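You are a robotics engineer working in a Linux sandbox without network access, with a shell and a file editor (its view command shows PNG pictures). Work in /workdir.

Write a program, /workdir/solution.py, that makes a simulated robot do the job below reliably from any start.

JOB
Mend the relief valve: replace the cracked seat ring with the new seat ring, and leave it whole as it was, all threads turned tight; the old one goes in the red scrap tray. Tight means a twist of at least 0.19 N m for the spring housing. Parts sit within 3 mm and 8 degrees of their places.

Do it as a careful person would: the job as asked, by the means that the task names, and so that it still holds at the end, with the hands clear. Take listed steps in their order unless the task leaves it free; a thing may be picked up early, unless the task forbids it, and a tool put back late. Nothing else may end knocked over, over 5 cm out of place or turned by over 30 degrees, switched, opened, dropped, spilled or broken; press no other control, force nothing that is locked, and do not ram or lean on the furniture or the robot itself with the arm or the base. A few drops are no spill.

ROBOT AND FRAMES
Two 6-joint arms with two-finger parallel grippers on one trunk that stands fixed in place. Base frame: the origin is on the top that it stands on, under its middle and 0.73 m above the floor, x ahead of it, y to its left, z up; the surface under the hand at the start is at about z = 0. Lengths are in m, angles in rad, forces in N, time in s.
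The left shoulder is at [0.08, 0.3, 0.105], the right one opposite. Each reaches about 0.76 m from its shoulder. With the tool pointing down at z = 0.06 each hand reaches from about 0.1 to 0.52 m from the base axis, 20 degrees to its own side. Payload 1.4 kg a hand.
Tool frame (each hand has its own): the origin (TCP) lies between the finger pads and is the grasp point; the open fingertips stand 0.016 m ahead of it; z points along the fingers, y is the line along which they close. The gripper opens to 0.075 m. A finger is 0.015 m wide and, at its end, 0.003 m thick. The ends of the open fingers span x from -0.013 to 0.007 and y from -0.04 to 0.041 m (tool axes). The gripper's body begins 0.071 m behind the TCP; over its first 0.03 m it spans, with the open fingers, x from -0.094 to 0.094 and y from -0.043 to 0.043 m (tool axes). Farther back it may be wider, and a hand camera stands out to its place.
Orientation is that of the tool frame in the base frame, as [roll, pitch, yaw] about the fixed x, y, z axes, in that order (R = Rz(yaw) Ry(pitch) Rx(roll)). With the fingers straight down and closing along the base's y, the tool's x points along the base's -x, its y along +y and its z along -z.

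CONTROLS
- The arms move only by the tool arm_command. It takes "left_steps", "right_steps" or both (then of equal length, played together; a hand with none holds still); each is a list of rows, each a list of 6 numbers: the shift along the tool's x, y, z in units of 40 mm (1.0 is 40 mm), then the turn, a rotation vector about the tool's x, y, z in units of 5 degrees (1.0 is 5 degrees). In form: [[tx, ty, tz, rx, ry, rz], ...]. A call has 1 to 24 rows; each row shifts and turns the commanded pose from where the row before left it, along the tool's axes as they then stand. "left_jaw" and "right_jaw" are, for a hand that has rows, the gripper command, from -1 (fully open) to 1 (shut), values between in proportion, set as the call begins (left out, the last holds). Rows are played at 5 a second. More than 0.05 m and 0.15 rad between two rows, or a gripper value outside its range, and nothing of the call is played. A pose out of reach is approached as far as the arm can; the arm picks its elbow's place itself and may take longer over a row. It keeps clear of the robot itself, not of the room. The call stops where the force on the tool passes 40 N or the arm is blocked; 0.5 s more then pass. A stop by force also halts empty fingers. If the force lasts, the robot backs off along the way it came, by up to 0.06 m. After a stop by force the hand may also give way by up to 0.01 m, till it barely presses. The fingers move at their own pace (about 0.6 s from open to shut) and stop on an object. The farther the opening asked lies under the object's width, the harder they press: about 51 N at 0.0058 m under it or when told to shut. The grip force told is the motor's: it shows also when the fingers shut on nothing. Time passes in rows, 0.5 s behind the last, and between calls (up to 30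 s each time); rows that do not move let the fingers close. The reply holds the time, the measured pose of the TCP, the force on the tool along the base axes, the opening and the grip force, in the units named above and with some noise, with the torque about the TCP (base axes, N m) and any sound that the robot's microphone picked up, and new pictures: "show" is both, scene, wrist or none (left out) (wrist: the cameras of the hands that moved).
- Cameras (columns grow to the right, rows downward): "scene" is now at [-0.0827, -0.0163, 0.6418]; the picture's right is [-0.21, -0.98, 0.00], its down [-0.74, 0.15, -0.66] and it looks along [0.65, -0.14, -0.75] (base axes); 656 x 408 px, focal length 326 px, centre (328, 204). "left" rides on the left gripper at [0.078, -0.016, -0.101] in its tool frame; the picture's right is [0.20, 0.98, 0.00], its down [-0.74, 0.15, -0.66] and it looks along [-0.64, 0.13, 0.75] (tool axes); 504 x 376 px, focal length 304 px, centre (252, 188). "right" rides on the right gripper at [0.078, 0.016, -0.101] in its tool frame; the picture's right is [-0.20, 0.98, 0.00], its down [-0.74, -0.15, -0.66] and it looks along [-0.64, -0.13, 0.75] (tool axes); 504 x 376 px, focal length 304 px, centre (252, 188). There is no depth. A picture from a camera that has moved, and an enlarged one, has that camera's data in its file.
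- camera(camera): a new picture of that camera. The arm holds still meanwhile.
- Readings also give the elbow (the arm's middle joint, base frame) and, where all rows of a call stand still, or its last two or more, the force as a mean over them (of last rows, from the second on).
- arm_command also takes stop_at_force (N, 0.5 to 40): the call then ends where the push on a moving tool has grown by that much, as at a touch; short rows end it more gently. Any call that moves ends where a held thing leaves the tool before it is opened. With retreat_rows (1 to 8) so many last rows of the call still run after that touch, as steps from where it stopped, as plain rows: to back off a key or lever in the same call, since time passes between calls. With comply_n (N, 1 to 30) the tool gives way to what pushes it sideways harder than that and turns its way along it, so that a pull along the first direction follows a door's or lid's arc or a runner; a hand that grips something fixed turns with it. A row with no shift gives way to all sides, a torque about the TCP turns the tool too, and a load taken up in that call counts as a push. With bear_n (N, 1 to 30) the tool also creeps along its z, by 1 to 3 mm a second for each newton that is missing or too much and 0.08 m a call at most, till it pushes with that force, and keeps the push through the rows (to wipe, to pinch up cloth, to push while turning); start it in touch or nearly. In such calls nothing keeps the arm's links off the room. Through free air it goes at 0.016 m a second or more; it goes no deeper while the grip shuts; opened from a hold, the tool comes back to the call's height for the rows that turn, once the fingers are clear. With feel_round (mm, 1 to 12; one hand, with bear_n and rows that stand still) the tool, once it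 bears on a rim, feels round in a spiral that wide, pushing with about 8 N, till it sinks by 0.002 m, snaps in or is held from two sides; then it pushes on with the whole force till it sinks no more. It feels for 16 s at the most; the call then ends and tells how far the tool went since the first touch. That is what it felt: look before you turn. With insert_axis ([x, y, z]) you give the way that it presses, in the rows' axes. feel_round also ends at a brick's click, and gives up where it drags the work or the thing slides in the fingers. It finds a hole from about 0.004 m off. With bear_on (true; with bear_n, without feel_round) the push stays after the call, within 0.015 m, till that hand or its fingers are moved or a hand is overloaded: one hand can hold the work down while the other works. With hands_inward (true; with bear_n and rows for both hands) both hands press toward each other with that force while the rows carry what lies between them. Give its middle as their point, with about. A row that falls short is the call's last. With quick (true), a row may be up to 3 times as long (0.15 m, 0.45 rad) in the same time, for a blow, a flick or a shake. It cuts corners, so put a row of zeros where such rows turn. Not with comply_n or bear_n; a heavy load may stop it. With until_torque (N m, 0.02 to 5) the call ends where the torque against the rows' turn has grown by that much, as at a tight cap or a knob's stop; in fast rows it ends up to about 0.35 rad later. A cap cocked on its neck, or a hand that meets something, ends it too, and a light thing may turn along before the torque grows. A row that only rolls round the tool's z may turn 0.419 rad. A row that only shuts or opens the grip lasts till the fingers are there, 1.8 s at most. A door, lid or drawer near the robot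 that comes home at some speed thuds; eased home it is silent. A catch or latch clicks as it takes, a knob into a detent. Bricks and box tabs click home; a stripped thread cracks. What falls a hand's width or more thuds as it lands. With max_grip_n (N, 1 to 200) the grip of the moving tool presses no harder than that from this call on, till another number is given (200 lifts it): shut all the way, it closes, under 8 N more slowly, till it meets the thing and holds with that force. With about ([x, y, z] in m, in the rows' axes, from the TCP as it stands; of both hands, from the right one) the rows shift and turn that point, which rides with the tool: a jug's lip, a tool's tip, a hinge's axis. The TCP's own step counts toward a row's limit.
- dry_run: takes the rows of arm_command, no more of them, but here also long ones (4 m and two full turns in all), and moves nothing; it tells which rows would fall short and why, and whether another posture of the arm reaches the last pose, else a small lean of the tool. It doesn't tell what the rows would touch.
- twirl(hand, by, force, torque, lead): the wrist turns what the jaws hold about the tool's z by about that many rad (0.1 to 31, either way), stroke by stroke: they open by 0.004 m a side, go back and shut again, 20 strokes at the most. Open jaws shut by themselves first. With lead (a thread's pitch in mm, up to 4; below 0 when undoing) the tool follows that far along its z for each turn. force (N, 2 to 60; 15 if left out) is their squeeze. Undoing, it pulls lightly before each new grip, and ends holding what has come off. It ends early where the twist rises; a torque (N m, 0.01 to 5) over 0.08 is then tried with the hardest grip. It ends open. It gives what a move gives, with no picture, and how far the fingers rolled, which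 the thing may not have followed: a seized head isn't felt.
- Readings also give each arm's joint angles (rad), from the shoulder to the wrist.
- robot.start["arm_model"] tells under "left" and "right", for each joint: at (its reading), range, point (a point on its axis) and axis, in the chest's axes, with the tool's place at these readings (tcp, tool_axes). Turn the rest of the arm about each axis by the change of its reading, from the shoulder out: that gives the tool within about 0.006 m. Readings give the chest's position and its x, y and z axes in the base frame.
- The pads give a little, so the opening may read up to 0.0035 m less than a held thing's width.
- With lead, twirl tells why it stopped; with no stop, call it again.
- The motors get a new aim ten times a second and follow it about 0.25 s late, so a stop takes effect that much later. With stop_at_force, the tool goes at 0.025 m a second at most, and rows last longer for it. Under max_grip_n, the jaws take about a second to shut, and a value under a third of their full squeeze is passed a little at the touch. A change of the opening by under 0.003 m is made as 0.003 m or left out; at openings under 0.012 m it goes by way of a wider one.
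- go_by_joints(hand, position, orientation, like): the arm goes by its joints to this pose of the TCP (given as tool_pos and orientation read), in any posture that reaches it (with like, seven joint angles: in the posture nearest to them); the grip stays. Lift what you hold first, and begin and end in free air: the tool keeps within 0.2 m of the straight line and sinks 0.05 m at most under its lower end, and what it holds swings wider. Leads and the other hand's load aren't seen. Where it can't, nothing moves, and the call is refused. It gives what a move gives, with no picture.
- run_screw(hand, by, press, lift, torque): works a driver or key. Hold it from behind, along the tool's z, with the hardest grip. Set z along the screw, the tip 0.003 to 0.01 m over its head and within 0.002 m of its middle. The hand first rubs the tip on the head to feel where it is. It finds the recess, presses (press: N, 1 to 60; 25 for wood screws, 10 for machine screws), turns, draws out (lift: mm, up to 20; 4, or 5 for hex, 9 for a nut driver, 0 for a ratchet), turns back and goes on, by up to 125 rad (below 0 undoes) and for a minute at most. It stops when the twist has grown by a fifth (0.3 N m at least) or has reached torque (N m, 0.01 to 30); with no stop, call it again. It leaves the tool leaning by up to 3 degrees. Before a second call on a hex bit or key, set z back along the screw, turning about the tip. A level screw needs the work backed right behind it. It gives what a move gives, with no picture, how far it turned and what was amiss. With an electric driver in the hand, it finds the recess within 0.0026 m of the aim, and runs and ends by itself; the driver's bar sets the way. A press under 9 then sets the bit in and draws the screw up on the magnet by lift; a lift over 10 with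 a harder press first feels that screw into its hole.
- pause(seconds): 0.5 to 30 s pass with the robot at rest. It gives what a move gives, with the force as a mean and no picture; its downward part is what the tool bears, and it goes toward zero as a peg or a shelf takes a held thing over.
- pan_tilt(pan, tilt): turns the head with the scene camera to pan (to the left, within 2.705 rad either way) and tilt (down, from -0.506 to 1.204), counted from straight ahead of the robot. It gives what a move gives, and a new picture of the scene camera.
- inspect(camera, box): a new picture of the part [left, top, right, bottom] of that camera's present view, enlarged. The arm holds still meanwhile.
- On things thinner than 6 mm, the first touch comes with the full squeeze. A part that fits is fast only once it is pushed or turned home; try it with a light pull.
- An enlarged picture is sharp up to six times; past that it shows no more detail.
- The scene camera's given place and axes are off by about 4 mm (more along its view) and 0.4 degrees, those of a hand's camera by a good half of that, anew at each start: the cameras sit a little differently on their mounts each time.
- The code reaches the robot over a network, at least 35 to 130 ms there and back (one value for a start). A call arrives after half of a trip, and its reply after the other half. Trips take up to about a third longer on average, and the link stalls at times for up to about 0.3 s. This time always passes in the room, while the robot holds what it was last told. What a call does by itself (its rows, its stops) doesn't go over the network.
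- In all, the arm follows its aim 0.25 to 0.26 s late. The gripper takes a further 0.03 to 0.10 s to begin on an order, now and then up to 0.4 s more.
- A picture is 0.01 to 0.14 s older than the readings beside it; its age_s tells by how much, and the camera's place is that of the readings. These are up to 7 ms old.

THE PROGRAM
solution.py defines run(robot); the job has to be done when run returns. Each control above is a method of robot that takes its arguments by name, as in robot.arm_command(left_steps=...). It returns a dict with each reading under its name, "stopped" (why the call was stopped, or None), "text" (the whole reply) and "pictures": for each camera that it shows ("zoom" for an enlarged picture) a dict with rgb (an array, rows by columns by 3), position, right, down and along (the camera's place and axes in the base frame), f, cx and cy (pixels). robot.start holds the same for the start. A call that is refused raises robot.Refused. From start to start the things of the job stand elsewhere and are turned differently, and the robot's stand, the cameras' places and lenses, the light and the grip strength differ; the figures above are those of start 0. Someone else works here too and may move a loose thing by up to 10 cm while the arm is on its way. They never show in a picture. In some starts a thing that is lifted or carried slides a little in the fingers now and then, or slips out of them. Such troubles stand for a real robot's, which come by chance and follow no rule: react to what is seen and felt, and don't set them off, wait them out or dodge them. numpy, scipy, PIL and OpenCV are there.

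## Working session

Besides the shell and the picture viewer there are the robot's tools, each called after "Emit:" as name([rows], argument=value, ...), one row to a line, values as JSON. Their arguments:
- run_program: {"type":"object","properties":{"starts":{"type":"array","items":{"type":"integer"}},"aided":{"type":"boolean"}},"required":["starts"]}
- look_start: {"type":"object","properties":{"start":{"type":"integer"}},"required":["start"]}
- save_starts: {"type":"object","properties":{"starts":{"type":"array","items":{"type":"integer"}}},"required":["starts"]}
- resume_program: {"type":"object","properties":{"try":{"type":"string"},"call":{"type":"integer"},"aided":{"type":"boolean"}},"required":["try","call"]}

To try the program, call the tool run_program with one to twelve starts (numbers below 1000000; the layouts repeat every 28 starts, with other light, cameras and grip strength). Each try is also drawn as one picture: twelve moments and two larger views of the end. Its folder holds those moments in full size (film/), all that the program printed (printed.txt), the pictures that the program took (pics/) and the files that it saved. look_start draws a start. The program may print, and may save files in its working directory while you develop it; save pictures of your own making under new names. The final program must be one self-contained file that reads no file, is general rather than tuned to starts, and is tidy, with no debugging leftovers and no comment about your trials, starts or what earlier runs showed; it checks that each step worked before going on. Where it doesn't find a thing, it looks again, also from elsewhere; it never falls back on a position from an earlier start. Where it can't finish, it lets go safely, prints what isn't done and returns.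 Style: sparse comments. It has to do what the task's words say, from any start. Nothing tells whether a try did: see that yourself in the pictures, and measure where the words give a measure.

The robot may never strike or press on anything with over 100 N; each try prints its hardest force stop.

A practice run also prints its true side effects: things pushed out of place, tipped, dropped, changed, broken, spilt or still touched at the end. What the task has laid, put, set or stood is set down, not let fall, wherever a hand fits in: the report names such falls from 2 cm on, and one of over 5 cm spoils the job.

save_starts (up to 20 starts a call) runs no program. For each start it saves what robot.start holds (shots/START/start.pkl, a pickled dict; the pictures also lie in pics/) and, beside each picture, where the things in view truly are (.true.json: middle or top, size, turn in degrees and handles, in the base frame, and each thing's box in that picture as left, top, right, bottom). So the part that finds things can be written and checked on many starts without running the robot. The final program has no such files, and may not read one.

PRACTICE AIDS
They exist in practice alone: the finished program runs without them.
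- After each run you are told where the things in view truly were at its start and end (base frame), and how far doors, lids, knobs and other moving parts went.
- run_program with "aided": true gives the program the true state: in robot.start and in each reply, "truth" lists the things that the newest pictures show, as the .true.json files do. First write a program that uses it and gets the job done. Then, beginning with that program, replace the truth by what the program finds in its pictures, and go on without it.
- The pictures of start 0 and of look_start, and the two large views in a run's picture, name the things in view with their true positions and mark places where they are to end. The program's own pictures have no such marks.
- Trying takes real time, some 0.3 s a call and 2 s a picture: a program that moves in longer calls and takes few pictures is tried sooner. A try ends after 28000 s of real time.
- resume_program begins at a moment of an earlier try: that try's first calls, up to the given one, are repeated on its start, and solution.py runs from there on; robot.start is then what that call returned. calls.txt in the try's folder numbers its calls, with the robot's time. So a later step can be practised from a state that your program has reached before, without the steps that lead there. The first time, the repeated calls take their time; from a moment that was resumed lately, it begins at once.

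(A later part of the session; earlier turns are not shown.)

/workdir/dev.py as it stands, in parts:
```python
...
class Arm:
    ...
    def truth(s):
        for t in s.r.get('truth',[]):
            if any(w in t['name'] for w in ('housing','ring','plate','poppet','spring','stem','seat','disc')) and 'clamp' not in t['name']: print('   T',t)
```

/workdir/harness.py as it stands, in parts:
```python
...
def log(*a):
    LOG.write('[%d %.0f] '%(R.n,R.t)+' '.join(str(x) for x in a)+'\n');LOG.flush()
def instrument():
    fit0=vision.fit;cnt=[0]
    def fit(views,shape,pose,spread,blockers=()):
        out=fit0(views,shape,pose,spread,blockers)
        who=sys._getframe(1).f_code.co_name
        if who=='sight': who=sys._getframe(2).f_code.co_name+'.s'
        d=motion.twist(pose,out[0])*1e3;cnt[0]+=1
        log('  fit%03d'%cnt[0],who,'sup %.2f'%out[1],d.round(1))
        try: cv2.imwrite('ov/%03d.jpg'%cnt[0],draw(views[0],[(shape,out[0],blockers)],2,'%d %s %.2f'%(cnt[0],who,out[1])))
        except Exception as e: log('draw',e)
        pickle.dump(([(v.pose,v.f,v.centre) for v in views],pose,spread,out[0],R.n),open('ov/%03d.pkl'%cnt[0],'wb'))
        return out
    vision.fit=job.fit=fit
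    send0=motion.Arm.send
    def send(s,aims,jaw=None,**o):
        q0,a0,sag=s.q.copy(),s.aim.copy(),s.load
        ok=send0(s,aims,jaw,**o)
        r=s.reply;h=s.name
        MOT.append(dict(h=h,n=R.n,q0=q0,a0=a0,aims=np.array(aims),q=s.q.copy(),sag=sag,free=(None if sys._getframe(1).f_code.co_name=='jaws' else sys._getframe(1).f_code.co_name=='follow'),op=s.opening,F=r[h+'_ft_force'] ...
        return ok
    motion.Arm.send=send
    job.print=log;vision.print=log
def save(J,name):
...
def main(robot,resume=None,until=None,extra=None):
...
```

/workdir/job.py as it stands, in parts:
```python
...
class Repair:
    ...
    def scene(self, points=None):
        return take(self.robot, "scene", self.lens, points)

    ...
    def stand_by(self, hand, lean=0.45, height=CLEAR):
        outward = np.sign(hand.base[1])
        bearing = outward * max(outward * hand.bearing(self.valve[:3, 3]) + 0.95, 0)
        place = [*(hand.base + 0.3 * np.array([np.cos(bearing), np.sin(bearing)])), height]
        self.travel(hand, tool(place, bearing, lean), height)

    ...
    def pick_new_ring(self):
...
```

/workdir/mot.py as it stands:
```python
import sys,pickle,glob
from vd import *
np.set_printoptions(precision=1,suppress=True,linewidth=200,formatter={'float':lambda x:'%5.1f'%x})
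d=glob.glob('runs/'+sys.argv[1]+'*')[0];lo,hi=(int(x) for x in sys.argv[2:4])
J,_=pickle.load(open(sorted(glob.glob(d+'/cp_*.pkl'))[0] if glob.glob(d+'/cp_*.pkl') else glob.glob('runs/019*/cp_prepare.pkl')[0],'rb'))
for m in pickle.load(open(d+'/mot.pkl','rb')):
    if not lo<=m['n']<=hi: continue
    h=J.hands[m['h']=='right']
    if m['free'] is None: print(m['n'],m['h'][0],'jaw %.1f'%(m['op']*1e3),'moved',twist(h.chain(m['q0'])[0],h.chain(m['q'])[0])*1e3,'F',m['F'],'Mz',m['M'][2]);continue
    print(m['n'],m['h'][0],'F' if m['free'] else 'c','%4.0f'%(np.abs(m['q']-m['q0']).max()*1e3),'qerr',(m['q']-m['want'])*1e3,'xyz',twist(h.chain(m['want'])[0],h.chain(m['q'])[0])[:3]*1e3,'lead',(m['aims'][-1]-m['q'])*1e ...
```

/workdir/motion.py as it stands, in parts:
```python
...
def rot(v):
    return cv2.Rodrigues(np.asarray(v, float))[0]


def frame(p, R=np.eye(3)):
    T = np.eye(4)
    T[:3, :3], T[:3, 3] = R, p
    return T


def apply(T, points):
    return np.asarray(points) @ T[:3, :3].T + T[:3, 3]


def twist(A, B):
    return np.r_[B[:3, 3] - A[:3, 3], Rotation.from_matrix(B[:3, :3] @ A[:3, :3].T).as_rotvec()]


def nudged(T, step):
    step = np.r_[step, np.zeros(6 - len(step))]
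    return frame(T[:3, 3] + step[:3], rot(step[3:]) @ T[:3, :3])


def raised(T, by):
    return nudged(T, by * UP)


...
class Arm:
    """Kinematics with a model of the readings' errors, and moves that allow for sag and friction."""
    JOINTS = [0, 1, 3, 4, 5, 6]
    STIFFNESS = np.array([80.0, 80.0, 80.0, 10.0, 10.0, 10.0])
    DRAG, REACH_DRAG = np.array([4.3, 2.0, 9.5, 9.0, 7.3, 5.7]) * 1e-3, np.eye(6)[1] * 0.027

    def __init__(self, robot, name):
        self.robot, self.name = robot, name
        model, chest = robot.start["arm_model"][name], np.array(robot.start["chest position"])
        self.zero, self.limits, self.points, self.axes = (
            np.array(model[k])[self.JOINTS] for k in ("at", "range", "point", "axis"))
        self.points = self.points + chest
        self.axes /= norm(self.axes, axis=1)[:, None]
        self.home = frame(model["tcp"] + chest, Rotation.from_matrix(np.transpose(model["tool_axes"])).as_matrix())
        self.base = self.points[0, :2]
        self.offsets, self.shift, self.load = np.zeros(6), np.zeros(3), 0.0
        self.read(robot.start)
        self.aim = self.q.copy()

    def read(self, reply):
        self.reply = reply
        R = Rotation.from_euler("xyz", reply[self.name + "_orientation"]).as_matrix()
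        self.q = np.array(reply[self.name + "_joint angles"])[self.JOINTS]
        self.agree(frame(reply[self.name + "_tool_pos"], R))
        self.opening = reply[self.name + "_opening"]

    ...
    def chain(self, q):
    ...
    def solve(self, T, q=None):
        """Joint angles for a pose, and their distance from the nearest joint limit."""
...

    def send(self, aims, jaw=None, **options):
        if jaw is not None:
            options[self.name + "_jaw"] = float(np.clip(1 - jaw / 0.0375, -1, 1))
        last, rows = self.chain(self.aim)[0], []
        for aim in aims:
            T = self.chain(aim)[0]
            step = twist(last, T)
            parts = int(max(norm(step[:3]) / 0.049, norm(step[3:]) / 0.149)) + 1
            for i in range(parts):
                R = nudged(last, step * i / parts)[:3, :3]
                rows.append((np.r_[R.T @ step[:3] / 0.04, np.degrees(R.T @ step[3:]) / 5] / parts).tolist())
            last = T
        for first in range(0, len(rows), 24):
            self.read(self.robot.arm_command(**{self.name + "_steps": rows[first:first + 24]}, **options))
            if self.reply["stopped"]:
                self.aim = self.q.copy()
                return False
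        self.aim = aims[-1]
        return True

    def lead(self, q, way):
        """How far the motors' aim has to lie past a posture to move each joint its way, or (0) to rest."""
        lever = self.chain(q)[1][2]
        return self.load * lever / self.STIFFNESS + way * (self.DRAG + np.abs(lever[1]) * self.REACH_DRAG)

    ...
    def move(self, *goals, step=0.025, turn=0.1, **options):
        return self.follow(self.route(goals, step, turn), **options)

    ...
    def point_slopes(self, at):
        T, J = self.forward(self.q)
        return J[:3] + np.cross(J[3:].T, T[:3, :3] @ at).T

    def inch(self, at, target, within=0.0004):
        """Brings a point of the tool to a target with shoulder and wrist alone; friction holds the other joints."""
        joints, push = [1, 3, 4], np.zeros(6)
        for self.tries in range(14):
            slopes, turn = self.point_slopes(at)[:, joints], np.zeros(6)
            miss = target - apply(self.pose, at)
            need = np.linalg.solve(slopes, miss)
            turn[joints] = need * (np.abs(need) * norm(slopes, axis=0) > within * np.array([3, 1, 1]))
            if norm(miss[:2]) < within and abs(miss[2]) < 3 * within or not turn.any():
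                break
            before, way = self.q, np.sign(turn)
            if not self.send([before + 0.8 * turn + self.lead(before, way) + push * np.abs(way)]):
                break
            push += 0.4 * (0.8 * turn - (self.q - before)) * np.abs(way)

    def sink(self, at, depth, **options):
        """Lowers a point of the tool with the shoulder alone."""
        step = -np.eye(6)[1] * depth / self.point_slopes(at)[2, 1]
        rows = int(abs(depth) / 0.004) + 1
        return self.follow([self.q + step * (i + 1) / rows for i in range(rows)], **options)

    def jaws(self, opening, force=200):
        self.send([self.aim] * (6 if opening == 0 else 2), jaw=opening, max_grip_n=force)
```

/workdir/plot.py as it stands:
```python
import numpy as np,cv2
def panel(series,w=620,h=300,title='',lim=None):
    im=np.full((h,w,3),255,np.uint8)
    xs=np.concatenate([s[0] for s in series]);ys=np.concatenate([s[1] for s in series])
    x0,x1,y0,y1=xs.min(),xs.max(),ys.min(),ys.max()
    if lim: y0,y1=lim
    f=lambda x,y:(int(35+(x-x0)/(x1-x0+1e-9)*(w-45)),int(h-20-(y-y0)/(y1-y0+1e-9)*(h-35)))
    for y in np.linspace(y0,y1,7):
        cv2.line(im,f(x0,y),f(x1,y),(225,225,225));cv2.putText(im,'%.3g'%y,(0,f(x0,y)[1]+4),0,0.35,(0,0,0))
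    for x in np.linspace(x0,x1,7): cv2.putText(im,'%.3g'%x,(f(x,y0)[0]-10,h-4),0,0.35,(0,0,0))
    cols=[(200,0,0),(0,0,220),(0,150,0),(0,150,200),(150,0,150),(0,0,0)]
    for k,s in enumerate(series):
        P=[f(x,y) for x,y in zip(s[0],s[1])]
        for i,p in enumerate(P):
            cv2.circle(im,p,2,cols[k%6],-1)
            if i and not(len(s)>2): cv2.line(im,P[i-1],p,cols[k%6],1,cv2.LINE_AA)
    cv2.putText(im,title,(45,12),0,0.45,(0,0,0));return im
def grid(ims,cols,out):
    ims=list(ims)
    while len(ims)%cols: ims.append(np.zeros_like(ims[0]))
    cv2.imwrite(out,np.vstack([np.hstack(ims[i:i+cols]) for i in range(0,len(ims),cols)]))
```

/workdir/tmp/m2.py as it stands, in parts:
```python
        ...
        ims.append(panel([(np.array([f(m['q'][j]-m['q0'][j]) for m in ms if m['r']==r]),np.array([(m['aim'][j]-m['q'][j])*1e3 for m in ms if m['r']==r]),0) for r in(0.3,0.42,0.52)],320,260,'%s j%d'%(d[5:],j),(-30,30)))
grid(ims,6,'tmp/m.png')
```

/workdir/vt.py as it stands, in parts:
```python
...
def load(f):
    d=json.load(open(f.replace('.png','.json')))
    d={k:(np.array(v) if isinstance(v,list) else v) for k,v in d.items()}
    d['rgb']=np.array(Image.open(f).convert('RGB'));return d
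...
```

```bash
cd /workdir && ls runs/023_start0/pics | sed -n '/12[89]\|13[0-4]/p' | tr '\n' ' '; python - <<'E'
import cv2,glob,numpy as np
ims=[]
for s,n in ((0,131),(2,117),(1,132),(6,143)):
    f=glob.glob(f'runs/023_start{s}/pics/{n:03d}_*.png');print(f)
    im=cv2.imread(f[0]);h,w=im.shape[:2]
    c=im[int(h*.1):int(h*.55),int(w*.28):int(w*.78)]
    c=cv2.resize(c,(900,610),interpolation=cv2.INTER_CUBIC)
    c=(255*(c/255.)**0.6).astype(np.uint8)
    cv2.putText(c,str(s),(5,20),0,.7,(0,255,255));ims.append(c)
cv2.imwrite('tmp/m.png',np.vstack([np.hstack(ims[:2]),np.hstack(ims[2:])]))
E
```

```text
129_zoom.json 129_zoom.png []Traceback (most recent call last):
  File "<stdin>", line 5, in <module>
IndexError: list index out of range
```

```bash
cd /workdir && ls runs/023_start0/pics | tr '\n' ' '; ls runs/023_start1/pics | tr '\n' ' '
```

```text
000_left.json 000_left.png 000_right.json 000_right.png 000_scene.json 000_scene.png 001_scene.json 001_scene.png 002_zoom.json 002_zoom.png 003_zoom.json 003_zoom.png 005_zoom.json 005_zoom.png 008_scene.json 008_scene.png 009_scene.json 009_scene.png 010_zoom.json 010_zoom.png 011_zoom.json 011_zoom.png 012_zoom.json 012_zoom.png 013_zoom.json 013_zoom.png 015_zoom.json 015_zoom.png 018_zoom.json 018_zoom.png 022_zoom.json 022_zoom.png 024_zoom.json 024_zoom.png 027_zoom.json 027_zoom.png 029_zoom.json 029_zoom.png 129_zoom.json 129_zoom.png 136_zoom.json 136_zoom.png 141_zoom.json 141_zoom.png 144_scene.json 144_scene.png 146_zoom.json 146_zoom.png 148_zoom.json 148_zoom.png 159_zoom.json 159_zoom.png 160_zoom.json 160_zoom.png 162_zoom.json 162_zoom.png 164_scene.json 164_scene.png 166_zoom.json 166_zoom.png 168_zoom.json 168_zoom.png 186_zoom.json 186_zoom.png 187_zoom.json 187_zoom.png 190_right.json 190_right.png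 198_scene.json 198_scene.png 199_zoom.json 199_zoom.png 200_scene.json 200_scene.png 202_zoom.json 202_zoom.png 204_zoom.json 204_zoom.png 221_zoom.json 221_zoom.png 000_left.json 000_left.png 000_right.json 000_right.png 000_scene.json 000_scene.png 001_scene.json 001_scene.png 002_zoom.json 002_zoom.png 003_zoom.json 003_zoom.png 005_zoom.json 005_zoom.png 008_scene.json 008_scene.png 009_scene.json 009_scene.png 010_zoom.json 010_zoom.png 012_zoom.json 012_zoom.png 015_zoom.json 015_zoom.png 019_zoom.json 019_zoom.png 021_zoom.json 021_zoom.png 023_zoom.json 023_zoom.png 026_zoom.json 026_zoom.png 136_zoom.json 136_zoom.png 143_zoom.json 143_zoom.png 148_zoom.json 148_zoom.png 151_scene.json 151_scene.png 153_zoom.json 153_zoom.png 155_zoom.json 155_zoom.png 159_zoom.json 159_zoom.png 160_zoom.json 160_zoom.png 163_zoom.json 163_zoom.png 165_scene.json 165_scene.png 167_zoom.json 167_zoom.png 169_zoom.json 169_zoom.png 
```

```bash
cd /workdir && cat > crop.py <<'E'
import cv2,glob,numpy as np,sys
from plot import grid
# crop.py x0,y0,x1,y1 gamma files...
b=[float(x) for x in sys.argv[1].split(',')];g=float(sys.argv[2]);ims=[]
fs=sys.argv[3:];c=2 if len(fs)<=4 else 3
for f in fs:
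    im=cv2.imread(f);h,w=im.shape[:2]
    k=im[int(h*b[1]):int(h*b[3]),int(w*b[0]):int(w*b[2])]
    W=900 if c==2 else 620
    k=cv2.resize(k,(W,int(W*.75*(b[3]-b[1])/(b[2]-b[0]))),interpolation=cv2.INTER_CUBIC)
    k=(255*(k/255.)**g).astype(np.uint8)
    cv2.putText(k,f[5:],(5,20),0,.5,(0,255,255));ims.append(k)
grid(ims,c,'tmp/m.png')
E
ls runs/023_start2/pics runs/023_start6/pics | grep png | tr '\n' ' '; python crop.py .28,.1,.78,.55 0.6 runs/023_start0/pics/160_zoom.png runs/023_start1/pics/160_zoom.png runs/023_start1/pics/163_zoom.png runs/023_start0/pics/162_zoom.png
```

```text
000_left.png 000_right.png 000_scene.png 001_scene.png 002_zoom.png 003_zoom.png 005_zoom.png 008_scene.png 009_scene.png 010_zoom.png 012_zoom.png 015_zoom.png 019_zoom.png 021_zoom.png 024_zoom.png 026_zoom.png 121_zoom.png 128_zoom.png 133_zoom.png 136_scene.png 138_zoom.png 140_zoom.png 143_zoom.png 144_zoom.png 147_zoom.png 149_scene.png 151_zoom.png 153_zoom.png 000_left.png 000_right.png 000_scene.png 001_scene.png 002_zoom.png 003_zoom.png 006_zoom.png 008_scene.png 009_scene.png 010_zoom.png 012_zoom.png 015_zoom.png 019_zoom.png 021_zoom.png 024_zoom.png 026_zoom.png 112_zoom.png 139_zoom.png 146_zoom.png 152_zoom.png 154_scene.png 156_zoom.png 158_zoom.png 170_zoom.png 171_zoom.png 173_zoom.png 175_scene.png 177_zoom.png 179_zoom.png 187_zoom.png 188_zoom.png 192_left.png 201_scene.png 202_zoom.png 203_scene.png 205_zoom.png 207_zoom.png 224_zoom.png 
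```

View /workdir/tmp/m.png

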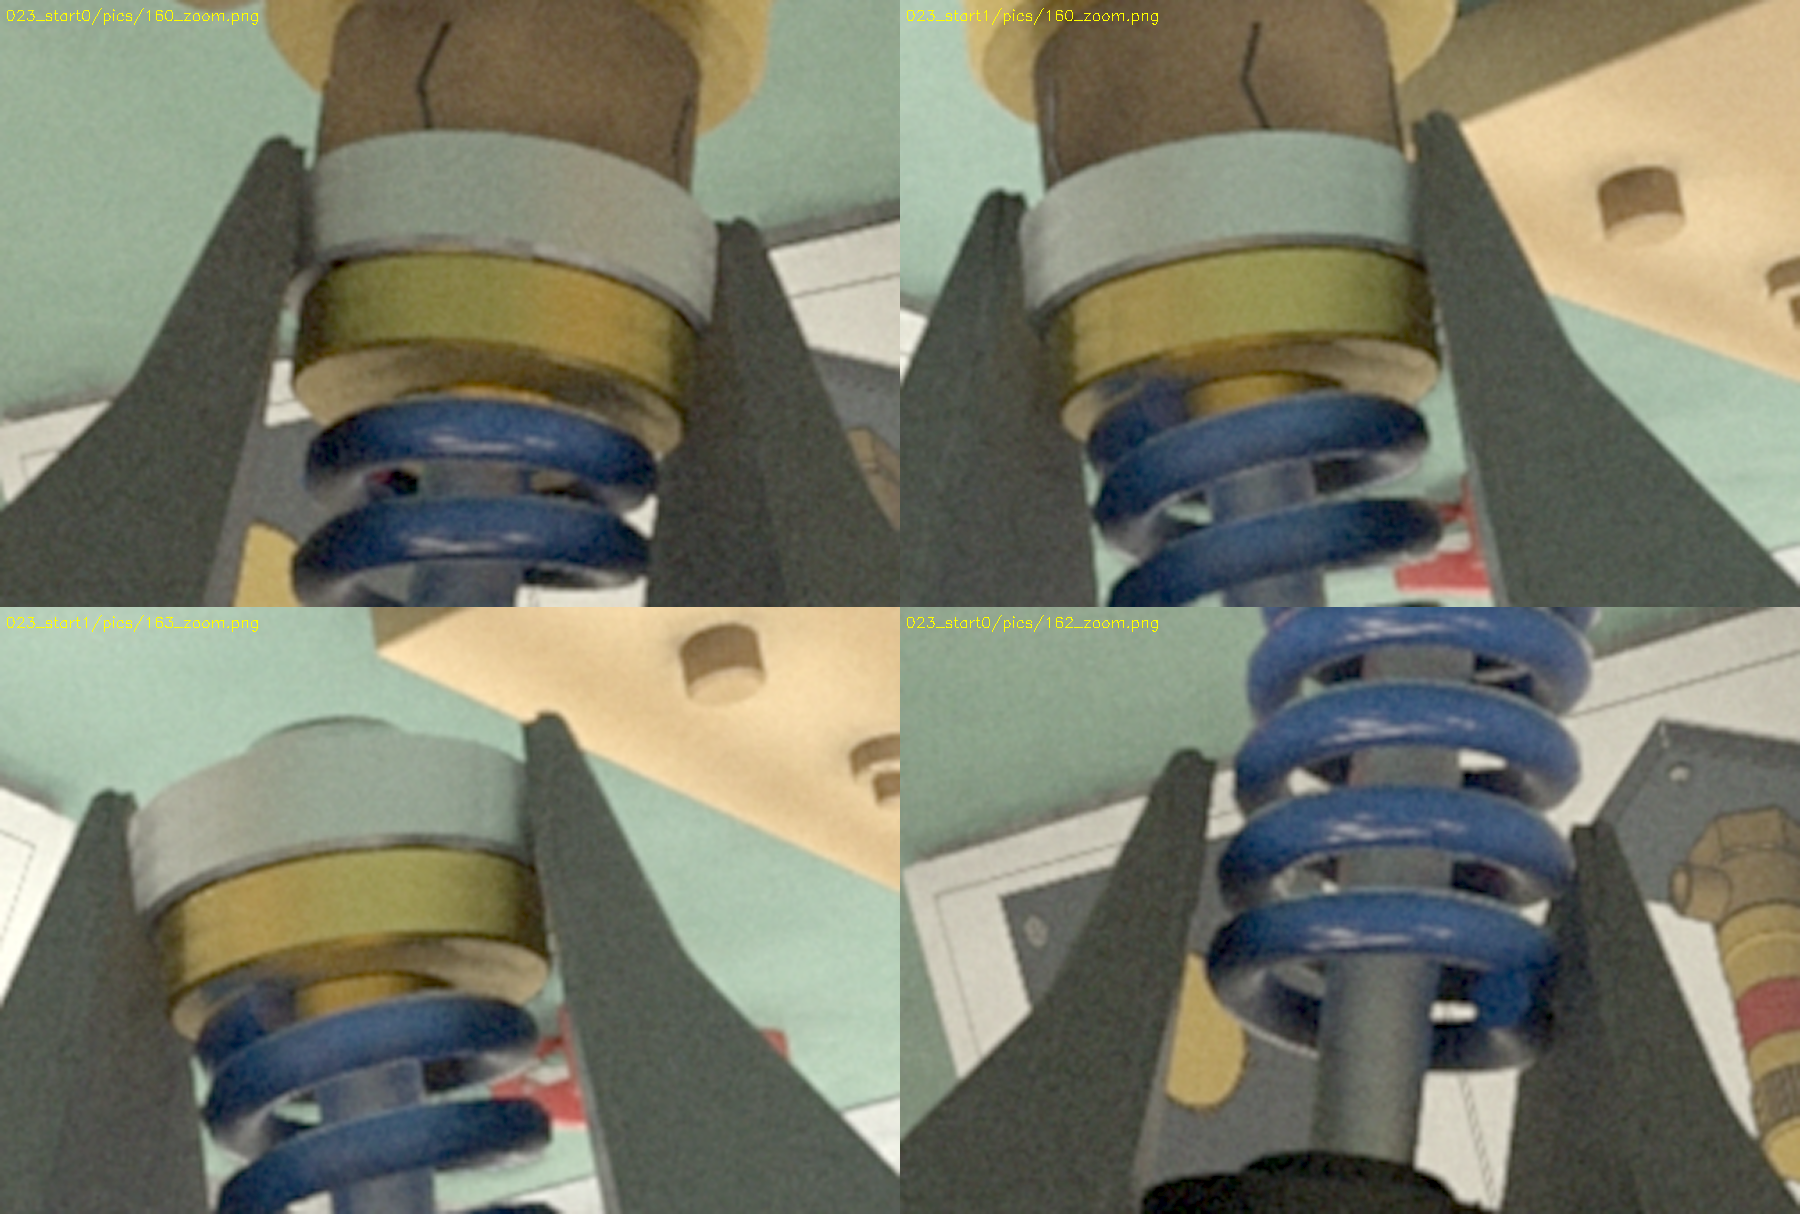

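```bash
cd /workdir && cat > solution.py <<'E'
import sys
sys.path.insert(0,'/workdir')
import numpy as np
from motion import *
np.set_printoptions(precision=1,suppress=True,linewidth=160)
def run(robot):
    r=robot.pause(seconds=0.5)
    def st(r):
        R=Rotation.from_euler('xyz',r['left_orientation']).as_matrix();p=np.array(r['left_tool_pos'])
        t=robot.camera(camera='left')
        tr={x['name']:x for x in t.get('truth',[])}
        s=' '.join('%s %s'%(k[-6:],np.array(tr[k].get('middle',tr[k].get('top')))*1e3) for k in ('valve poppet','spring button','cracked seat ring') if k in tr)
        print('%.1f'%r['time'],p*1e3,'op %.1f'%(r['left_opening']*1e3),'grip',r['left_grip_force'],r['left_ft_force'],s,r['stopped'] or '')
        return R
    R=st(r)
    for k in range(12):
        r=robot.arm_command(left_steps=[list(R.T@[0,0,0.004]/0.04)+[0,0,0]]);st(r)
E
```

```text
(no output)
```

Emit:
resume_program(try="023_start0", call=131, aided=true)

```text
start 0: the program crashed; ended at 241 s after 2 calls; force stops 0; side effects: rf poppet is still touched; picture: runs/026_start0/film.png
truly, at the start (base frame, m): spring housing middle [0.33, -0.02, 0.097], turned -90.0 degrees; scrap top [0.259, -0.209, 0.004], turned -99.0 degrees; small parts board middle [0.34, 0.2, 0.015], turned -90.0 degrees; red scrap tray middle [0.259, -0.209, 0.018], turned -99.0 degrees; hex key set middle [0.54, 0.4, 0.014], turned -80.0 degrees; spring clamp middle [0.369, 0.5, 0.012], turned -20.0 degrees; ear defenders middle [0.42, -0.51, 0.041], turned -78.0 degrees; relief valve leaflet middle [0.572, -0.092, 0.133], turned -87.0 degrees
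truly, at the end (base frame, m): new seat ring middle [0.396, -0.013, 0.006], turned -110.0 degrees; valve poppet middle [0.331, -0.019, 0.101], turned -90.0 degrees; spring plate middle [0.331, -0.019, 0.086], turned -90.0 degrees; valve spring middle [0.331, -0.019, 0.105], turned -90.0 degrees; spring button middle [0.331, -0.019, 0.128], turned -90.0 degrees; spring housing middle [0.193, 0.015, 0.047], turned 170.0 degrees; cracked seat ring middle [0.33, -0.02, 0.068], turned -90.0 degrees; scrap top [0.259, -0.209, 0.004], turned -99.0 degrees; red scrap tray middle [0.259, -0.209, 0.018], turned -99.0 degrees; small parts board middle [0.34, 0.2, 0.015], turned -90.0 degrees; ear defenders middle [0.42, -0.51, 0.041], turned -78.0 degrees; relief valve leaflet middle [0.572, -0.092, 0.133], turned -87.0 degrees
Traceback (most recent call last):
  File "solution.py", line 15, in run
    R=st(r)
  File "solution.py", line 12, in st
    s=' '.join('%s %s'%(k[-6:],np.array(tr[k].get('middle',tr[k].get('top')))*1e3) for k in ('valve poppet','spring button','cracked seat ring') if k in tr)
  File "solution.py", line 12, in <genexpr>
    s=' '.join('%s %s'%(k[-6:],np.array(tr[k].get('middle',tr[k].get('top')))*1e3) for k in ('valve poppet','spring button','cracked seat ring') if k in tr)
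                               ~~~~~~~~~~~~~~~~~~~~~~~~~~~~~~~~~~~~~~~~~~~~~~^~~~
TypeError: unsupported operand type(s) for *: 'NoneType' and 'float'
```

```bash
cd /workdir && python - <<'E'
import json,glob
print(json.load(open(glob.glob('shots/0/*scene.true.json')[0] if glob.glob('shots/0/*scene.true.json') else glob.glob('shots/0/*/*scene.true.json')[0])))
E
```

```text
{'time_s': 0.0, 'things': [{'name': 'spring housing', 'centre': [0.33, -0.02, 0.097], 'size': [0.045, 0.045, 0.093], 'yaw': -90.0, 'tilt': 0, 'foot_top_z': [0.05, 0.143], 'box': [275, 207, 300, 249]}, {'name': 'scrap', 'top': [0.259, -0.209, 0.004], 'size': [0.124, 0.094], 'yaw': -99.0}, {'name': 'small parts board', 'centre': [0.34, 0.2, 0.015], 'size': [0.2, 0.14, 0.03], 'yaw': -90.0, 'tilt': 0, 'foot_top_z': [0.0, 0.03], 'box': [138, 231, 240, 305]}, {'name': 'red scrap tray', 'centre': [0.259, -0.209, 0.018], 'size': [0.13, 0.1, 0.035], 'yaw': -99.0, 'tilt': 0, 'foot_top_z': [0.0, 0.035], 'box': [350, 236, 417, 286]}, {'name': 'hex key set', 'centre': [0.54, 0.4, 0.014], 'size': [0.105, 0.036, 0.028], 'yaw': -80.0, 'tilt': 0, 'foot_top_z': [0.0, 0.028], 'box': [109, 197, 139, 220]}, {'name': 'spring clamp', 'centre': [0.369, 0.5, 0.012], 'size': [0.152, 0.043, 0.023], 'yaw': -20.0, 'tilt': 1, 'foot_top_z': [-0.001, 0.026], 'handles': [[0.327, 0.492, 0.012]], 'box': [51, 248, 76, 281]}, {'name': 'ear defenders', 'centre': [0.42, -0.51, 0.041], 'size': [0.126, 0.191, 0.082], 'yaw': -78.0, 'tilt': 0, 'foot_top_z': [0.0, 0.082], 'handles': [[0.508, -0.491, 0.017]], 'box': [441, 164, 459, 204]}, {'name': 'relief valve leaflet', 'centre': [0.572, -0.092, 0.133], 'size': [0.42, 0.193, 0.265], 'yaw': -87.0, 'tilt': 0, 'foot_top_z': [0.0, 0.265], 'box': [200, 66, 387, 217]}]}
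```

```bash
cd /workdir && sed -i "s/np.array(tr\[k\].get('middle',tr\[k\].get('top')))\*1e3)/(np.array(tr[k]['centre'])*1e3).astype(int).tolist()+[tr[k]['tilt']])/" solution.py && sed -i "s/    R=st(r)/    R=st(r);print([(x['name'],x['size']) for x in robot.camera(camera='left')['truth']])/" solution.py
```

```text
(no output)
```

Emit:
resume_program(try="023_start0", call=131, aided=true)

```text
start 0: the program ran to its end; ended at 251 s after 27 calls; force stops 0; side effects: rf poppet is still touched; picture: runs/027_start0/film.png
truly, at the start (base frame, m): spring housing middle [0.33, -0.02, 0.097], turned -90.0 degrees; scrap top [0.259, -0.209, 0.004], turned -99.0 degrees; small parts board middle [0.34, 0.2, 0.015], turned -90.0 degrees; red scrap tray middle [0.259, -0.209, 0.018], turned -99.0 degrees; hex key set middle [0.54, 0.4, 0.014], turned -80.0 degrees; spring clamp middle [0.369, 0.5, 0.012], turned -20.0 degrees; ear defenders middle [0.42, -0.51, 0.041], turned -78.0 degrees; relief valve leaflet middle [0.572, -0.092, 0.133], turned -87.0 degrees
truly, at the end (base frame, m): new seat ring middle [0.396, -0.013, 0.006], turned -110.0 degrees; valve poppet middle [0.333, -0.023, 0.13], turned -94.0 degrees; spring plate middle [0.331, -0.02, 0.116], turned -94.0 degrees; valve spring middle [0.334, -0.025, 0.134], turned -94.0 degrees; spring button middle [0.338, -0.03, 0.156], turned -94.0 degrees; spring housing middle [0.193, 0.015, 0.047], turned 170.0 degrees; cracked seat ring middle [0.33, -0.02, 0.068], turned -90.0 degrees; scrap top [0.259, -0.209, 0.004], turned -99.0 degrees; ear defenders middle [0.42, -0.51, 0.041], turned -78.0 degrees; red scrap tray middle [0.259, -0.209, 0.018], turned -99.0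 degrees; small parts board middle [0.34, 0.2, 0.015], turned -90.0 degrees; relief valve leaflet middle [0.572, -0.092, 0.133], turned -87.0 degrees
241.4 [329.7 -12.7  86. ] op 27.0 grip 14.9 [-0.7, 0.9, 0.9] poppet [331, -19, 101, 0] button [331, -19, 128, 0] t ring [330, -20, 68, 0] 
[('new seat ring', [0.025, 0.025, 0.012]), ('valve poppet', [0.028, 0.028, 0.063]), ('spring plate', [0.026, 0.026, 0.009]), ('valve spring', [0.023, 0.023, 0.035]), ('spring button', [0.026, 0.026, 0.018]), ('spring housing', [0.045, 0.045, 0.093]), ('cracked seat ring', [0.025, 0.025, 0.012]), ('scrap', [0.124, 0.094]), ('red scrap tray', [0.13, 0.1, 0.035]), ('small parts board', [0.2, 0.14, 0.03]), ('ear defenders', [0.126, 0.191, 0.082]), ('relief valve leaflet', [0.42, 0.193, 0.265])]
242.2 [330.  -12.3  86.3] op 27.0 grip 14.8 [1.1, -0.9, -1.0] poppet [331, -19, 101, 0] button [331, -19, 128, 0] t ring [330, -20, 68, 0] 
243.1 [329.4 -12.1  87.8] op 27.0 grip 15.3 [-2.0, 1.6, -4.7] poppet [330, -19, 102, 0] button [330, -19, 129, 0] t ring [330, -19, 68, 0] 
243.8 [329.6 -10.8  90.3] op 27.0 grip 14.8 [2.2, -1.6, -1.4] poppet [330, -19, 104, 1] button [330, -19, 132, 1] t ring [330, -20, 68, 0] 
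244.7 [328.  -10.2  91.8] op 28.1 grip 0.5 [1.1, -1.3, -1.9] poppet [334, -24, 103, 17] button [339, -31, 129, 17] t ring [330, -20, 68, 1] 
245.5 [327.3  -9.4  94.9] op 27.0 grip 14.7 [-0.9, 1.9, -4.1] poppet [333, -23, 106, 16] button [338, -29, 132, 16] t ring [330, -20, 68, 0] 
246.3 [327.6  -9.8  98.6] op 27.0 grip 14.6 [-1.4, 1.4, -3.5] poppet [333, -23, 109, 16] button [338, -29, 136, 16] t ring [330, -20, 68, 0] 
247.1 [328.3 -10.1 103.1] op 27.0 grip 14.8 [-1.4, 1.7, -4.0] poppet [334, -24, 114, 16] button [338, -30, 140, 16] t ring [330, -20, 68, 0] 
247.9 [327.7  -9.8 105.6] op 27.0 grip 15.2 [-2.1, 3.0, -4.2] poppet [333, -23, 116, 16] button [338, -30, 143, 16] t ring [330, -20, 68, 0] 
248.8 [327.5  -9.  108.6] op 27.0 grip 14.9 [-3.4, 4.2, -4.8] poppet [333, -23, 119, 16] button [338, -29, 146, 16] t ring [330, -20, 68, 0] 
249.6 [328.2 -10.6 113.3] op 27.0 grip 15.6 [1.2, -0.5, -2.7] poppet [334, -24, 124, 16] button [339, -30, 150, 16] t ring [330, -20, 68, 0] 
250.4 [328.3  -9.2 115.5] op 27.0 grip 14.7 [-1.1, 0.9, -3.4] poppet [333, -23, 126, 17] button [338, -30, 152, 17] t ring [330, -20, 68, 0] 
251.2 [328.4  -9.1 119.7] op 27.0 grip 14.1 [0.6, 0.3, -3.3] poppet [333, -23, 130, 17] button [338, -30, 156, 17] t ring [330, -20, 68, 0]
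```

```bash
cd /workdir && python - <<'E'
s=open('motion.py').read()
s=s.replace('''        self.read(robot.start)
        self.aim = self.q.copy()
''','''        self.read(robot.start)
        self.aim = self.chain(self.q)[0]
''')
a=s.index('    def send(self');b=s.index('    def lead(self')
s=s[:a]+'''    def play(self, rows, jaw=None, **options):
        if jaw is not None:
            options[self.name + "_jaw"] = float(np.clip(1 - jaw / 0.0375, -1, 1))
        for first in range(0, len(rows), 24):
            self.read(self.robot.arm_command(**{self.name + "_steps": rows[first:first + 24]}, **options))
            if self.reply["stopped"]:
                self.aim = self.chain(self.q)[0]
                return False
        return True

    def send(self, aims, **options):
        """Sets the motors' aim to one posture after another, in whole steps of the robot's resolution."""
        rows = []
        for T in (self.chain(aim)[0] for aim in aims):
            step = twist(self.aim, T)
            for left in range(int(max(norm(step[:3]) / 0.048, norm(step[3:]) / 0.148)) + 1, 0, -1):
                step = (twist(self.aim, T).reshape(2, 3) @ self.aim[:3, :3]).ravel() / left
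                step = np.rint(step / self.RESOLUTION) * self.RESOLUTION
                self.aim = self.aim @ frame(step[:3], rot(step[3:]))
                rows.append((step / self.ROW_UNITS).round(6).tolist())
        return self.play(rows, **options)

'''+s[b:]
s=s.replace('''    DRAG, REACH''','''    ROW_UNITS, RESOLUTION = np.repeat([0.04, np.radians(5)], 3), np.repeat([1e-4, np.radians(0.01)], 3)
    DRAG, REACH''')
s=s.replace('''        self.send([self.aim] * (6 if opening == 0 else 2), jaw=opening, max_grip_n=force)''','''        self.play([[0.0] * 6] * (6 if opening == 0 else 2), jaw=opening, max_grip_n=force)''')
a=s.index('    def inch(self');b=s.index('    def sink(self')
s=s[:a]+'''    def inch(self, at, target, within=0.0004):
        """Brings a point of the tool to a target with shoulder and wrist alone; friction holds the other joints."""
        joints, push, rest = [1, 3, 4], np.zeros(6), self.q
        for self.tries in range(14):
            slopes, turn = self.point_slopes(at)[:, joints], np.zeros(6)
            miss = target - apply(self.pose, at)
            need = np.linalg.solve(slopes, miss)
            turn[joints] = need * (np.abs(need) * norm(slopes, axis=0) > within * np.array([3, 1, 1]))
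            if norm(miss[:2]) < within and abs(miss[2]) < 3 * within or not turn.any():
                break
            before, way = self.q, np.sign(turn)
            rest = np.where(np.isin(range(6), joints), before, rest)
            if not self.send([rest + 0.8 * turn + self.lead(before, way) + push]):
                break
            push[joints] += 0.4 * (0.8 * turn - (self.q - before))[joints]

'''+s[b:]
open('motion.py','w').write(s)
s=open('harness.py').read()
a=s.index('    send0=motion');b=s.index('    job.print=log')
s=s[:a]+'''    play0=motion.Arm.play
    def play(s,rows,jaw=None,**o):
        q0=s.q.copy()
        ok=play0(s,rows,jaw,**o)
        r=s.reply;h=s.name;f=sys._getframe(1);kind=f.f_code.co_name
        if kind=='send': f=sys._getframe(2);kind=f.f_code.co_name
        qa=s.q.copy()
        for _ in range(4):
            T,Jm=s.chain(qa);qa=qa+np.linalg.solve(Jm,motion.twist(T,s.aim))
        MOT.append(dict(h=h,n=R.n,q0=q0,aims=[qa],q=s.q.copy(),free=(None if kind=='jaws' else kind=='follow'),op=s.opening,grip=r[h+'_grip_force'],F=r[h+'_ft_force'],M=r[h+'_moment'],pose=s.pose,want=f.f_locals.get('q',s.q) if kind=='follow' else s.q))
        return ok
    motion.Arm.play=play
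'''+s[b:]
open('harness.py','w').write(s)
s=open('mot.py').read()
s=s.replace("'Mz',m['M'][2])\n","'Mz',m['M'][2],'op %.1f'%(m['op']*1e3),m.get('grip'))\n")
open('mot.py','w').write(s)
E
cat > solution.py <<'E'
import sys
sys.path.insert(0,'/workdir')
import harness
from job import *
def extra(J,R,log):
    hand=J.main
    J.stand_by(hand)
    def tr():
        R.truth.pop('new seat ring',None);R.camera(camera=hand.name);t=R.truth.get('new seat ring')
        return None if t is None else (apply(inv(hand.pose),t['centre'])*1e3).round(0).tolist()+[t['tilt'],t['centre'][2]]
    for k in range(7):
        try: J.pick_new_ring()
        except Exception as e: log('EXP fail',e);hand.jaws(0.05);J.stand_by(hand);continue
        T=hand.pose
        log('EXP',k,'lifted op %.1f'%(hand.opening*1e3),hand.reply[hand.name+'_grip_force'],tr())
        for i in range(10):
            hand.move(nudged(T,[0,0.02*(i%2),0.03]),step=0.05)
            log('EXP',k,i,'op %.1f'%(hand.opening*1e3),hand.reply[hand.name+'_grip_force'],tr())
        hand.move(raised(T,-0.022));hand.jaws(0.05);hand.move(raised(T,0.04));J.stand_by(hand)
def run(robot): harness.main(robot,until='prepare',extra=extra)
E
```

```text
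(no output)
```

Emit:
run_program(starts=[0,2,3,4], aided=true)

```text
start 0: the program ran to its end; ended at 48 s after 80 calls; force stops 0; side effects: none; picture: runs/028_start0/film.png
truly, at the start (base frame, m): spring housing middle [0.33, -0.02, 0.097], turned -90.0 degrees; scrap top [0.259, -0.209, 0.004], turned -99.0 degrees; small parts board middle [0.34, 0.2, 0.015], turned -90.0 degrees; red scrap tray middle [0.259, -0.209, 0.018], turned -99.0 degrees; hex key set middle [0.54, 0.4, 0.014], turned -80.0 degrees; spring clamp middle [0.369, 0.5, 0.012], turned -20.0 degrees; ear defenders middle [0.42, -0.51, 0.041], turned -78.0 degrees; relief valve leaflet middle [0.572, -0.092, 0.133], turned -87.0 degrees
truly, at the end (base frame, m): spring housing middle [0.33, -0.02, 0.097], turned -90.0 degrees; scrap top [0.259, -0.209, 0.004], turned -99.0 degrees; small parts board middle [0.34, 0.2, 0.015], turned -90.0 degrees; ear defenders middle [0.42, -0.51, 0.041], turned -78.0 degrees; red scrap tray middle [0.259, -0.209, 0.018], turned -99.0 degrees; spring clamp middle [0.369, 0.5, 0.012], turned -20.0 degrees; hex key set middle [0.54, 0.4, 0.014], turned -80.0 degrees; relief valve leaflet middle [0.572, -0.092, 0.133], turned -87.0 degrees

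start 2: the program ran to its end; ended at 242 s after 295 calls; force stops 0; side effects: none; picture: runs/028_start2/film.png
truly, at the start (base frame, m): new seat ring middle [0.237, -0.038, 0.006], turned -57.0 degrees; spring housing middle [0.33, -0.02, 0.097], turned -90.0 degrees; scrap top [0.356, -0.222, 0.004], turned -104.0 degrees; red scrap tray middle [0.356, -0.222, 0.018], turned -104.0 degrees; small parts board middle [0.34, 0.2, 0.015], turned -90.0 degrees; hex key set middle [0.54, 0.4, 0.014], turned -80.0 degrees; spring clamp middle [0.369, 0.5, 0.012], turned -20.0 degrees; ear defenders middle [0.42, -0.51, 0.041], turned -78.0 degrees; relief valve leaflet middle [0.592, -0.131, 0.133], turned -91.0 degrees; air silencer middle [0.35, 0.705, 0.044], turned -90.0 degrees; wheel valve middle [0.261, 0.713, 0.045], turned -98.0 degrees
truly, at the end (base frame, m): new seat ring middle [0.236, -0.027, 0.006], turned -59.0 degrees; spring housing middle [0.33, -0.02, 0.097], turned -90.0 degrees; scrap top [0.356, -0.222, 0.004], turned -104.0 degrees; red scrap tray middle [0.356, -0.222, 0.018], turned -104.0 degrees; small parts board middle [0.34, 0.2, 0.015], turned -90.0 degrees; ear defenders middle [0.42, -0.51, 0.041], turned -78.0 degrees; spring clamp middle [0.369, 0.5, 0.012], turned -20.0 degrees; hex key set middle [0.54, 0.4, 0.014], turned -80.0 degrees; relief valve leaflet middle [0.592, -0.131, 0.133], turned -91.0 degrees

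start 3: the program ran to its end; ended at 251 s after 286 calls; force stops 0; side effects: none; picture: runs/028_start3/film.png
truly, at the start (base frame, m): new seat ring middle [0.262, 0.027, 0.006], turned 68.0 degrees; spring housing middle [0.33, 0.18, 0.097], turned -90.0 degrees; scrap top [0.372, -0.132, 0.004], turned -67.0 degrees; ear defenders middle [0.42, -0.31, 0.041], turned -78.0 degrees; small parts board middle [0.34, 0.4, 0.015], turned -90.0 degrees; red scrap tray middle [0.372, -0.132, 0.018], turned -67.0 degrees; relief valve leaflet middle [0.604, 0.085, 0.133], turned -85.0 degrees; hex key set middle [0.54, 0.6, 0.014], turned -80.0 degrees; spring clamp middle [0.369, 0.7, 0.012], turned -20.0 degrees
truly, at the end (base frame, m): new seat ring middle [0.252, 0.046, 0.006], turned 66.0 degrees; spring housing middle [0.33, 0.18, 0.097], turned -90.0 degrees; scrap top [0.372, -0.132, 0.004], turned -67.0 degrees; ear defenders middle [0.42, -0.31, 0.041], turned -78.0 degrees; small parts board middle [0.34, 0.4, 0.015], turned -90.0 degrees; red scrap tray middle [0.372, -0.132, 0.018], turned -67.0 degrees; spring clamp middle [0.369, 0.7, 0.012], turned -20.0 degrees; hex key set middle [0.54, 0.6, 0.014], turned -80.0 degrees

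start 4: the program ran to its end; ended at 250 s after 284 calls; force stops 0; side effects: none; picture: runs/028_start4/film.png
truly, at the start (base frame, m): new seat ring middle [0.229, 0.007, 0.006], turned -173.0 degrees; spring housing middle [0.33, -0.02, 0.097], turned -90.0 degrees; scrap top [0.288, -0.186, 0.004], turned 7.0 degrees; small parts board middle [0.34, 0.2, 0.015], turned -90.0 degrees; red scrap tray middle [0.288, -0.186, 0.018], turned 7.0 degrees; hex key set middle [0.54, 0.4, 0.014], turned -80.0 degrees; spring clamp middle [0.369, 0.5, 0.012], turned -20.0 degrees; ear defenders middle [0.42, -0.51, 0.041], turned -78.0 degrees; relief valve leaflet middle [0.612, -0.145, 0.133], turned -94.0 degrees; air silencer middle [0.35, 0.705, 0.044], turned -90.0 degrees; wheel valve middle [0.261, 0.713, 0.045], turned -98.0 degrees
truly, at the end (base frame, m): new seat ring middle [0.227, 0.007, 0.006], turned -173.0 degrees; spring housing middle [0.33, -0.02, 0.097], turned -90.0 degrees; scrap top [0.288, -0.186, 0.004], turned 7.0 degrees; small parts board middle [0.34, 0.2, 0.015], turned -90.0 degrees; ear defenders middle [0.42, -0.51, 0.041], turned -78.0 degrees; red scrap tray middle [0.288, -0.186, 0.018], turned 7.0 degrees; spring clamp middle [0.369, 0.5, 0.012], turned -20.0 degrees; hex key set middle [0.54, 0.4, 0.014], turned -80.0 degrees; relief valve leaflet middle [0.612, -0.145, 0.133], turned -94.0 degrees
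```

```bash
cd /workdir && for s in 0 2 3 4; do echo "## $s"; grep -a 'EXP\|SOUND\|STOP' runs/028_start$s/log.txt | awk '{ if ($5=="lifted" || $4=="fail" || $5==9 || $7+0>24.6 || $7+0<23.5 || $8+0<12) print }' | cut -c1-150; done
```

```text
## 0
[30 29] EXP fail 'NoneType' object is not subscriptable
[38 32] EXP fail 'NoneType' object is not subscriptable
[46 35] EXP fail 'NoneType' object is not subscriptable
[54 37] EXP fail 'NoneType' object is not subscriptable
[62 40] EXP fail 'NoneType' object is not subscriptable
[70 43] EXP fail 'NoneType' object is not subscriptable
[78 46] EXP fail 'NoneType' object is not subscriptable
## 2
[37 43] EXP 0 lifted op 24.2 14.8 [1.0, 2.0, 15.0, 0, 0.024]
[57 51] EXP 0 9 op 24.2 15.0 [1.0, 3.0, 15.0, 0, 0.054]
[79 76] EXP 1 lifted op 24.2 14.8 [1.0, 2.0, 16.0, 0, 0.024]
[99 84] EXP 1 9 op 24.2 14.7 [1.0, 3.0, 15.0, 0, 0.054]
[117 105] EXP 2 lifted op 24.2 14.7 [3.0, 2.0, 16.0, 0, 0.024]
[137 114] EXP 2 9 op 24.2 15.1 [2.0, 3.0, 16.0, 0, 0.053]
[155 135] EXP 3 lifted op 24.2 14.7 [0.0, 2.0, 15.0, 0, 0.024]
[175 144] EXP 3 9 op 24.2 13.9 [1.0, 3.0, 15.0, 0, 0.054]
[195 166] EXP 4 lifted op 24.2 14.5 [2.0, 2.0, 15.0, 0, 0.024]
[215 175] EXP 4 9 op 24.2 15.0 [1.0, 3.0, 15.0, 0, 0.054]
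[233 196] EXP 5 lifted op 24.2 14.9 [1.0, 2.0, 17.0, 0, 0.024]
[253 204] EXP 5 9 op 24.2 15.2 [2.0, 2.0, 16.0, 1, 0.053]
[271 225] EXP 6 lifted op 24.2 14.8 [2.0, 2.0, 16.0, 0, 0.024]
[291 234] EXP 6 9 op 24.2 14.7 [1.0, 2.0, 16.0, 0, 0.053]
## 3
[34 44] EXP 0 lifted op 24.4 14.1 [-7.0, -7.0, 15.0, 0, 0.024]
[54 53] EXP 0 9 op 24.4 14.4 [-6.0, -8.0, 14.0, 1, 0.053]
[72 76] EXP 1 lifted op 24.1 16.0 [-6.0, -8.0, 17.0, 0, 0.025]
[92 85] EXP 1 9 op 24.1 16.0 [-6.0, -8.0, 17.0, 1, 0.052]
[110 107] EXP 2 lifted op 24.1 15.9 [-5.0, -7.0, 17.0, 0, 0.025]
[130 116] EXP 2 9 op 24.1 15.9 [-4.0, -8.0, 17.0, 1, 0.053]
[148 138] EXP 3 lifted op 24.1 16.2 [-4.0, -7.0, 17.0, 0, 0.024]
[168 148] EXP 3 9 op 24.1 15.6 [-5.0, -9.0, 17.0, 0, 0.053]
[186 170] EXP 4 lifted op 24.4 15.0 [-7.0, -8.0, 16.0, 0, 0.026]
[206 179] EXP 4 9 op 24.4 15.1 [-6.0, -8.0, 16.0, 1, 0.054]
[224 202] EXP 5 lifted op 24.1 15.9 [-5.0, -8.0, 18.0, 0, 0.025]
[244 211] EXP 5 9 op 24.1 15.9 [-6.0, -8.0, 17.0, 1, 0.054]
[262 233] EXP 6 lifted op 24.1 16.1 [-4.0, -6.0, 17.0, 0, 0.026]
[282 242] EXP 6 9 op 24.1 15.9 [-3.0, -7.0, 16.0, 1, 0.055]
## 4
[35 44] EXP 0 lifted op 24.2 14.0 [4.0, 1.0, 15.0, 0, 0.025]
[55 53] EXP 0 9 op 24.2 15.0 [2.0, 0.0, 16.0, 0, 0.055]
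[72 75] EXP 1 lifted op 24.2 14.4 [4.0, 2.0, 15.0, 0, 0.023]
[92 84] EXP 1 9 op 24.2 14.2 [3.0, -0.0, 14.0, 0, 0.053]
[109 106] EXP 2 lifted op 24.2 14.8 [4.0, 1.0, 14.0, 0, 0.024]
[129 116] EXP 2 9 op 24.2 14.4 [3.0, 0.0, 14.0, 0, 0.054]
[147 138] EXP 3 lifted op 24.2 14.9 [4.0, -0.0, 15.0, 0, 0.024]
[167 147] EXP 3 9 op 24.2 14.7 [3.0, 1.0, 16.0, 0, 0.052]
[185 169] EXP 4 lifted op 24.2 14.1 [4.0, -0.0, 15.0, 0, 0.023]
[205 179] EXP 4 9 op 24.2 14.4 [2.0, -0.0, 15.0, 0, 0.054]
[222 200] EXP 5 lifted op 24.2 15.5 [2.0, 1.0, 13.0, 1, 0.024]
[242 210] EXP 5 9 op 24.2 15.7 [2.0, 0.0, 13.0, 1, 0.054]
[260 232] EXP 6 lifted op 24.2 14.8 [5.0, 0.0, 15.0, 0, 0.023]
[280 242] EXP 6 9 op 24.2 15.2 [4.0, 1.0, 15.0, 0, 0.054]
```

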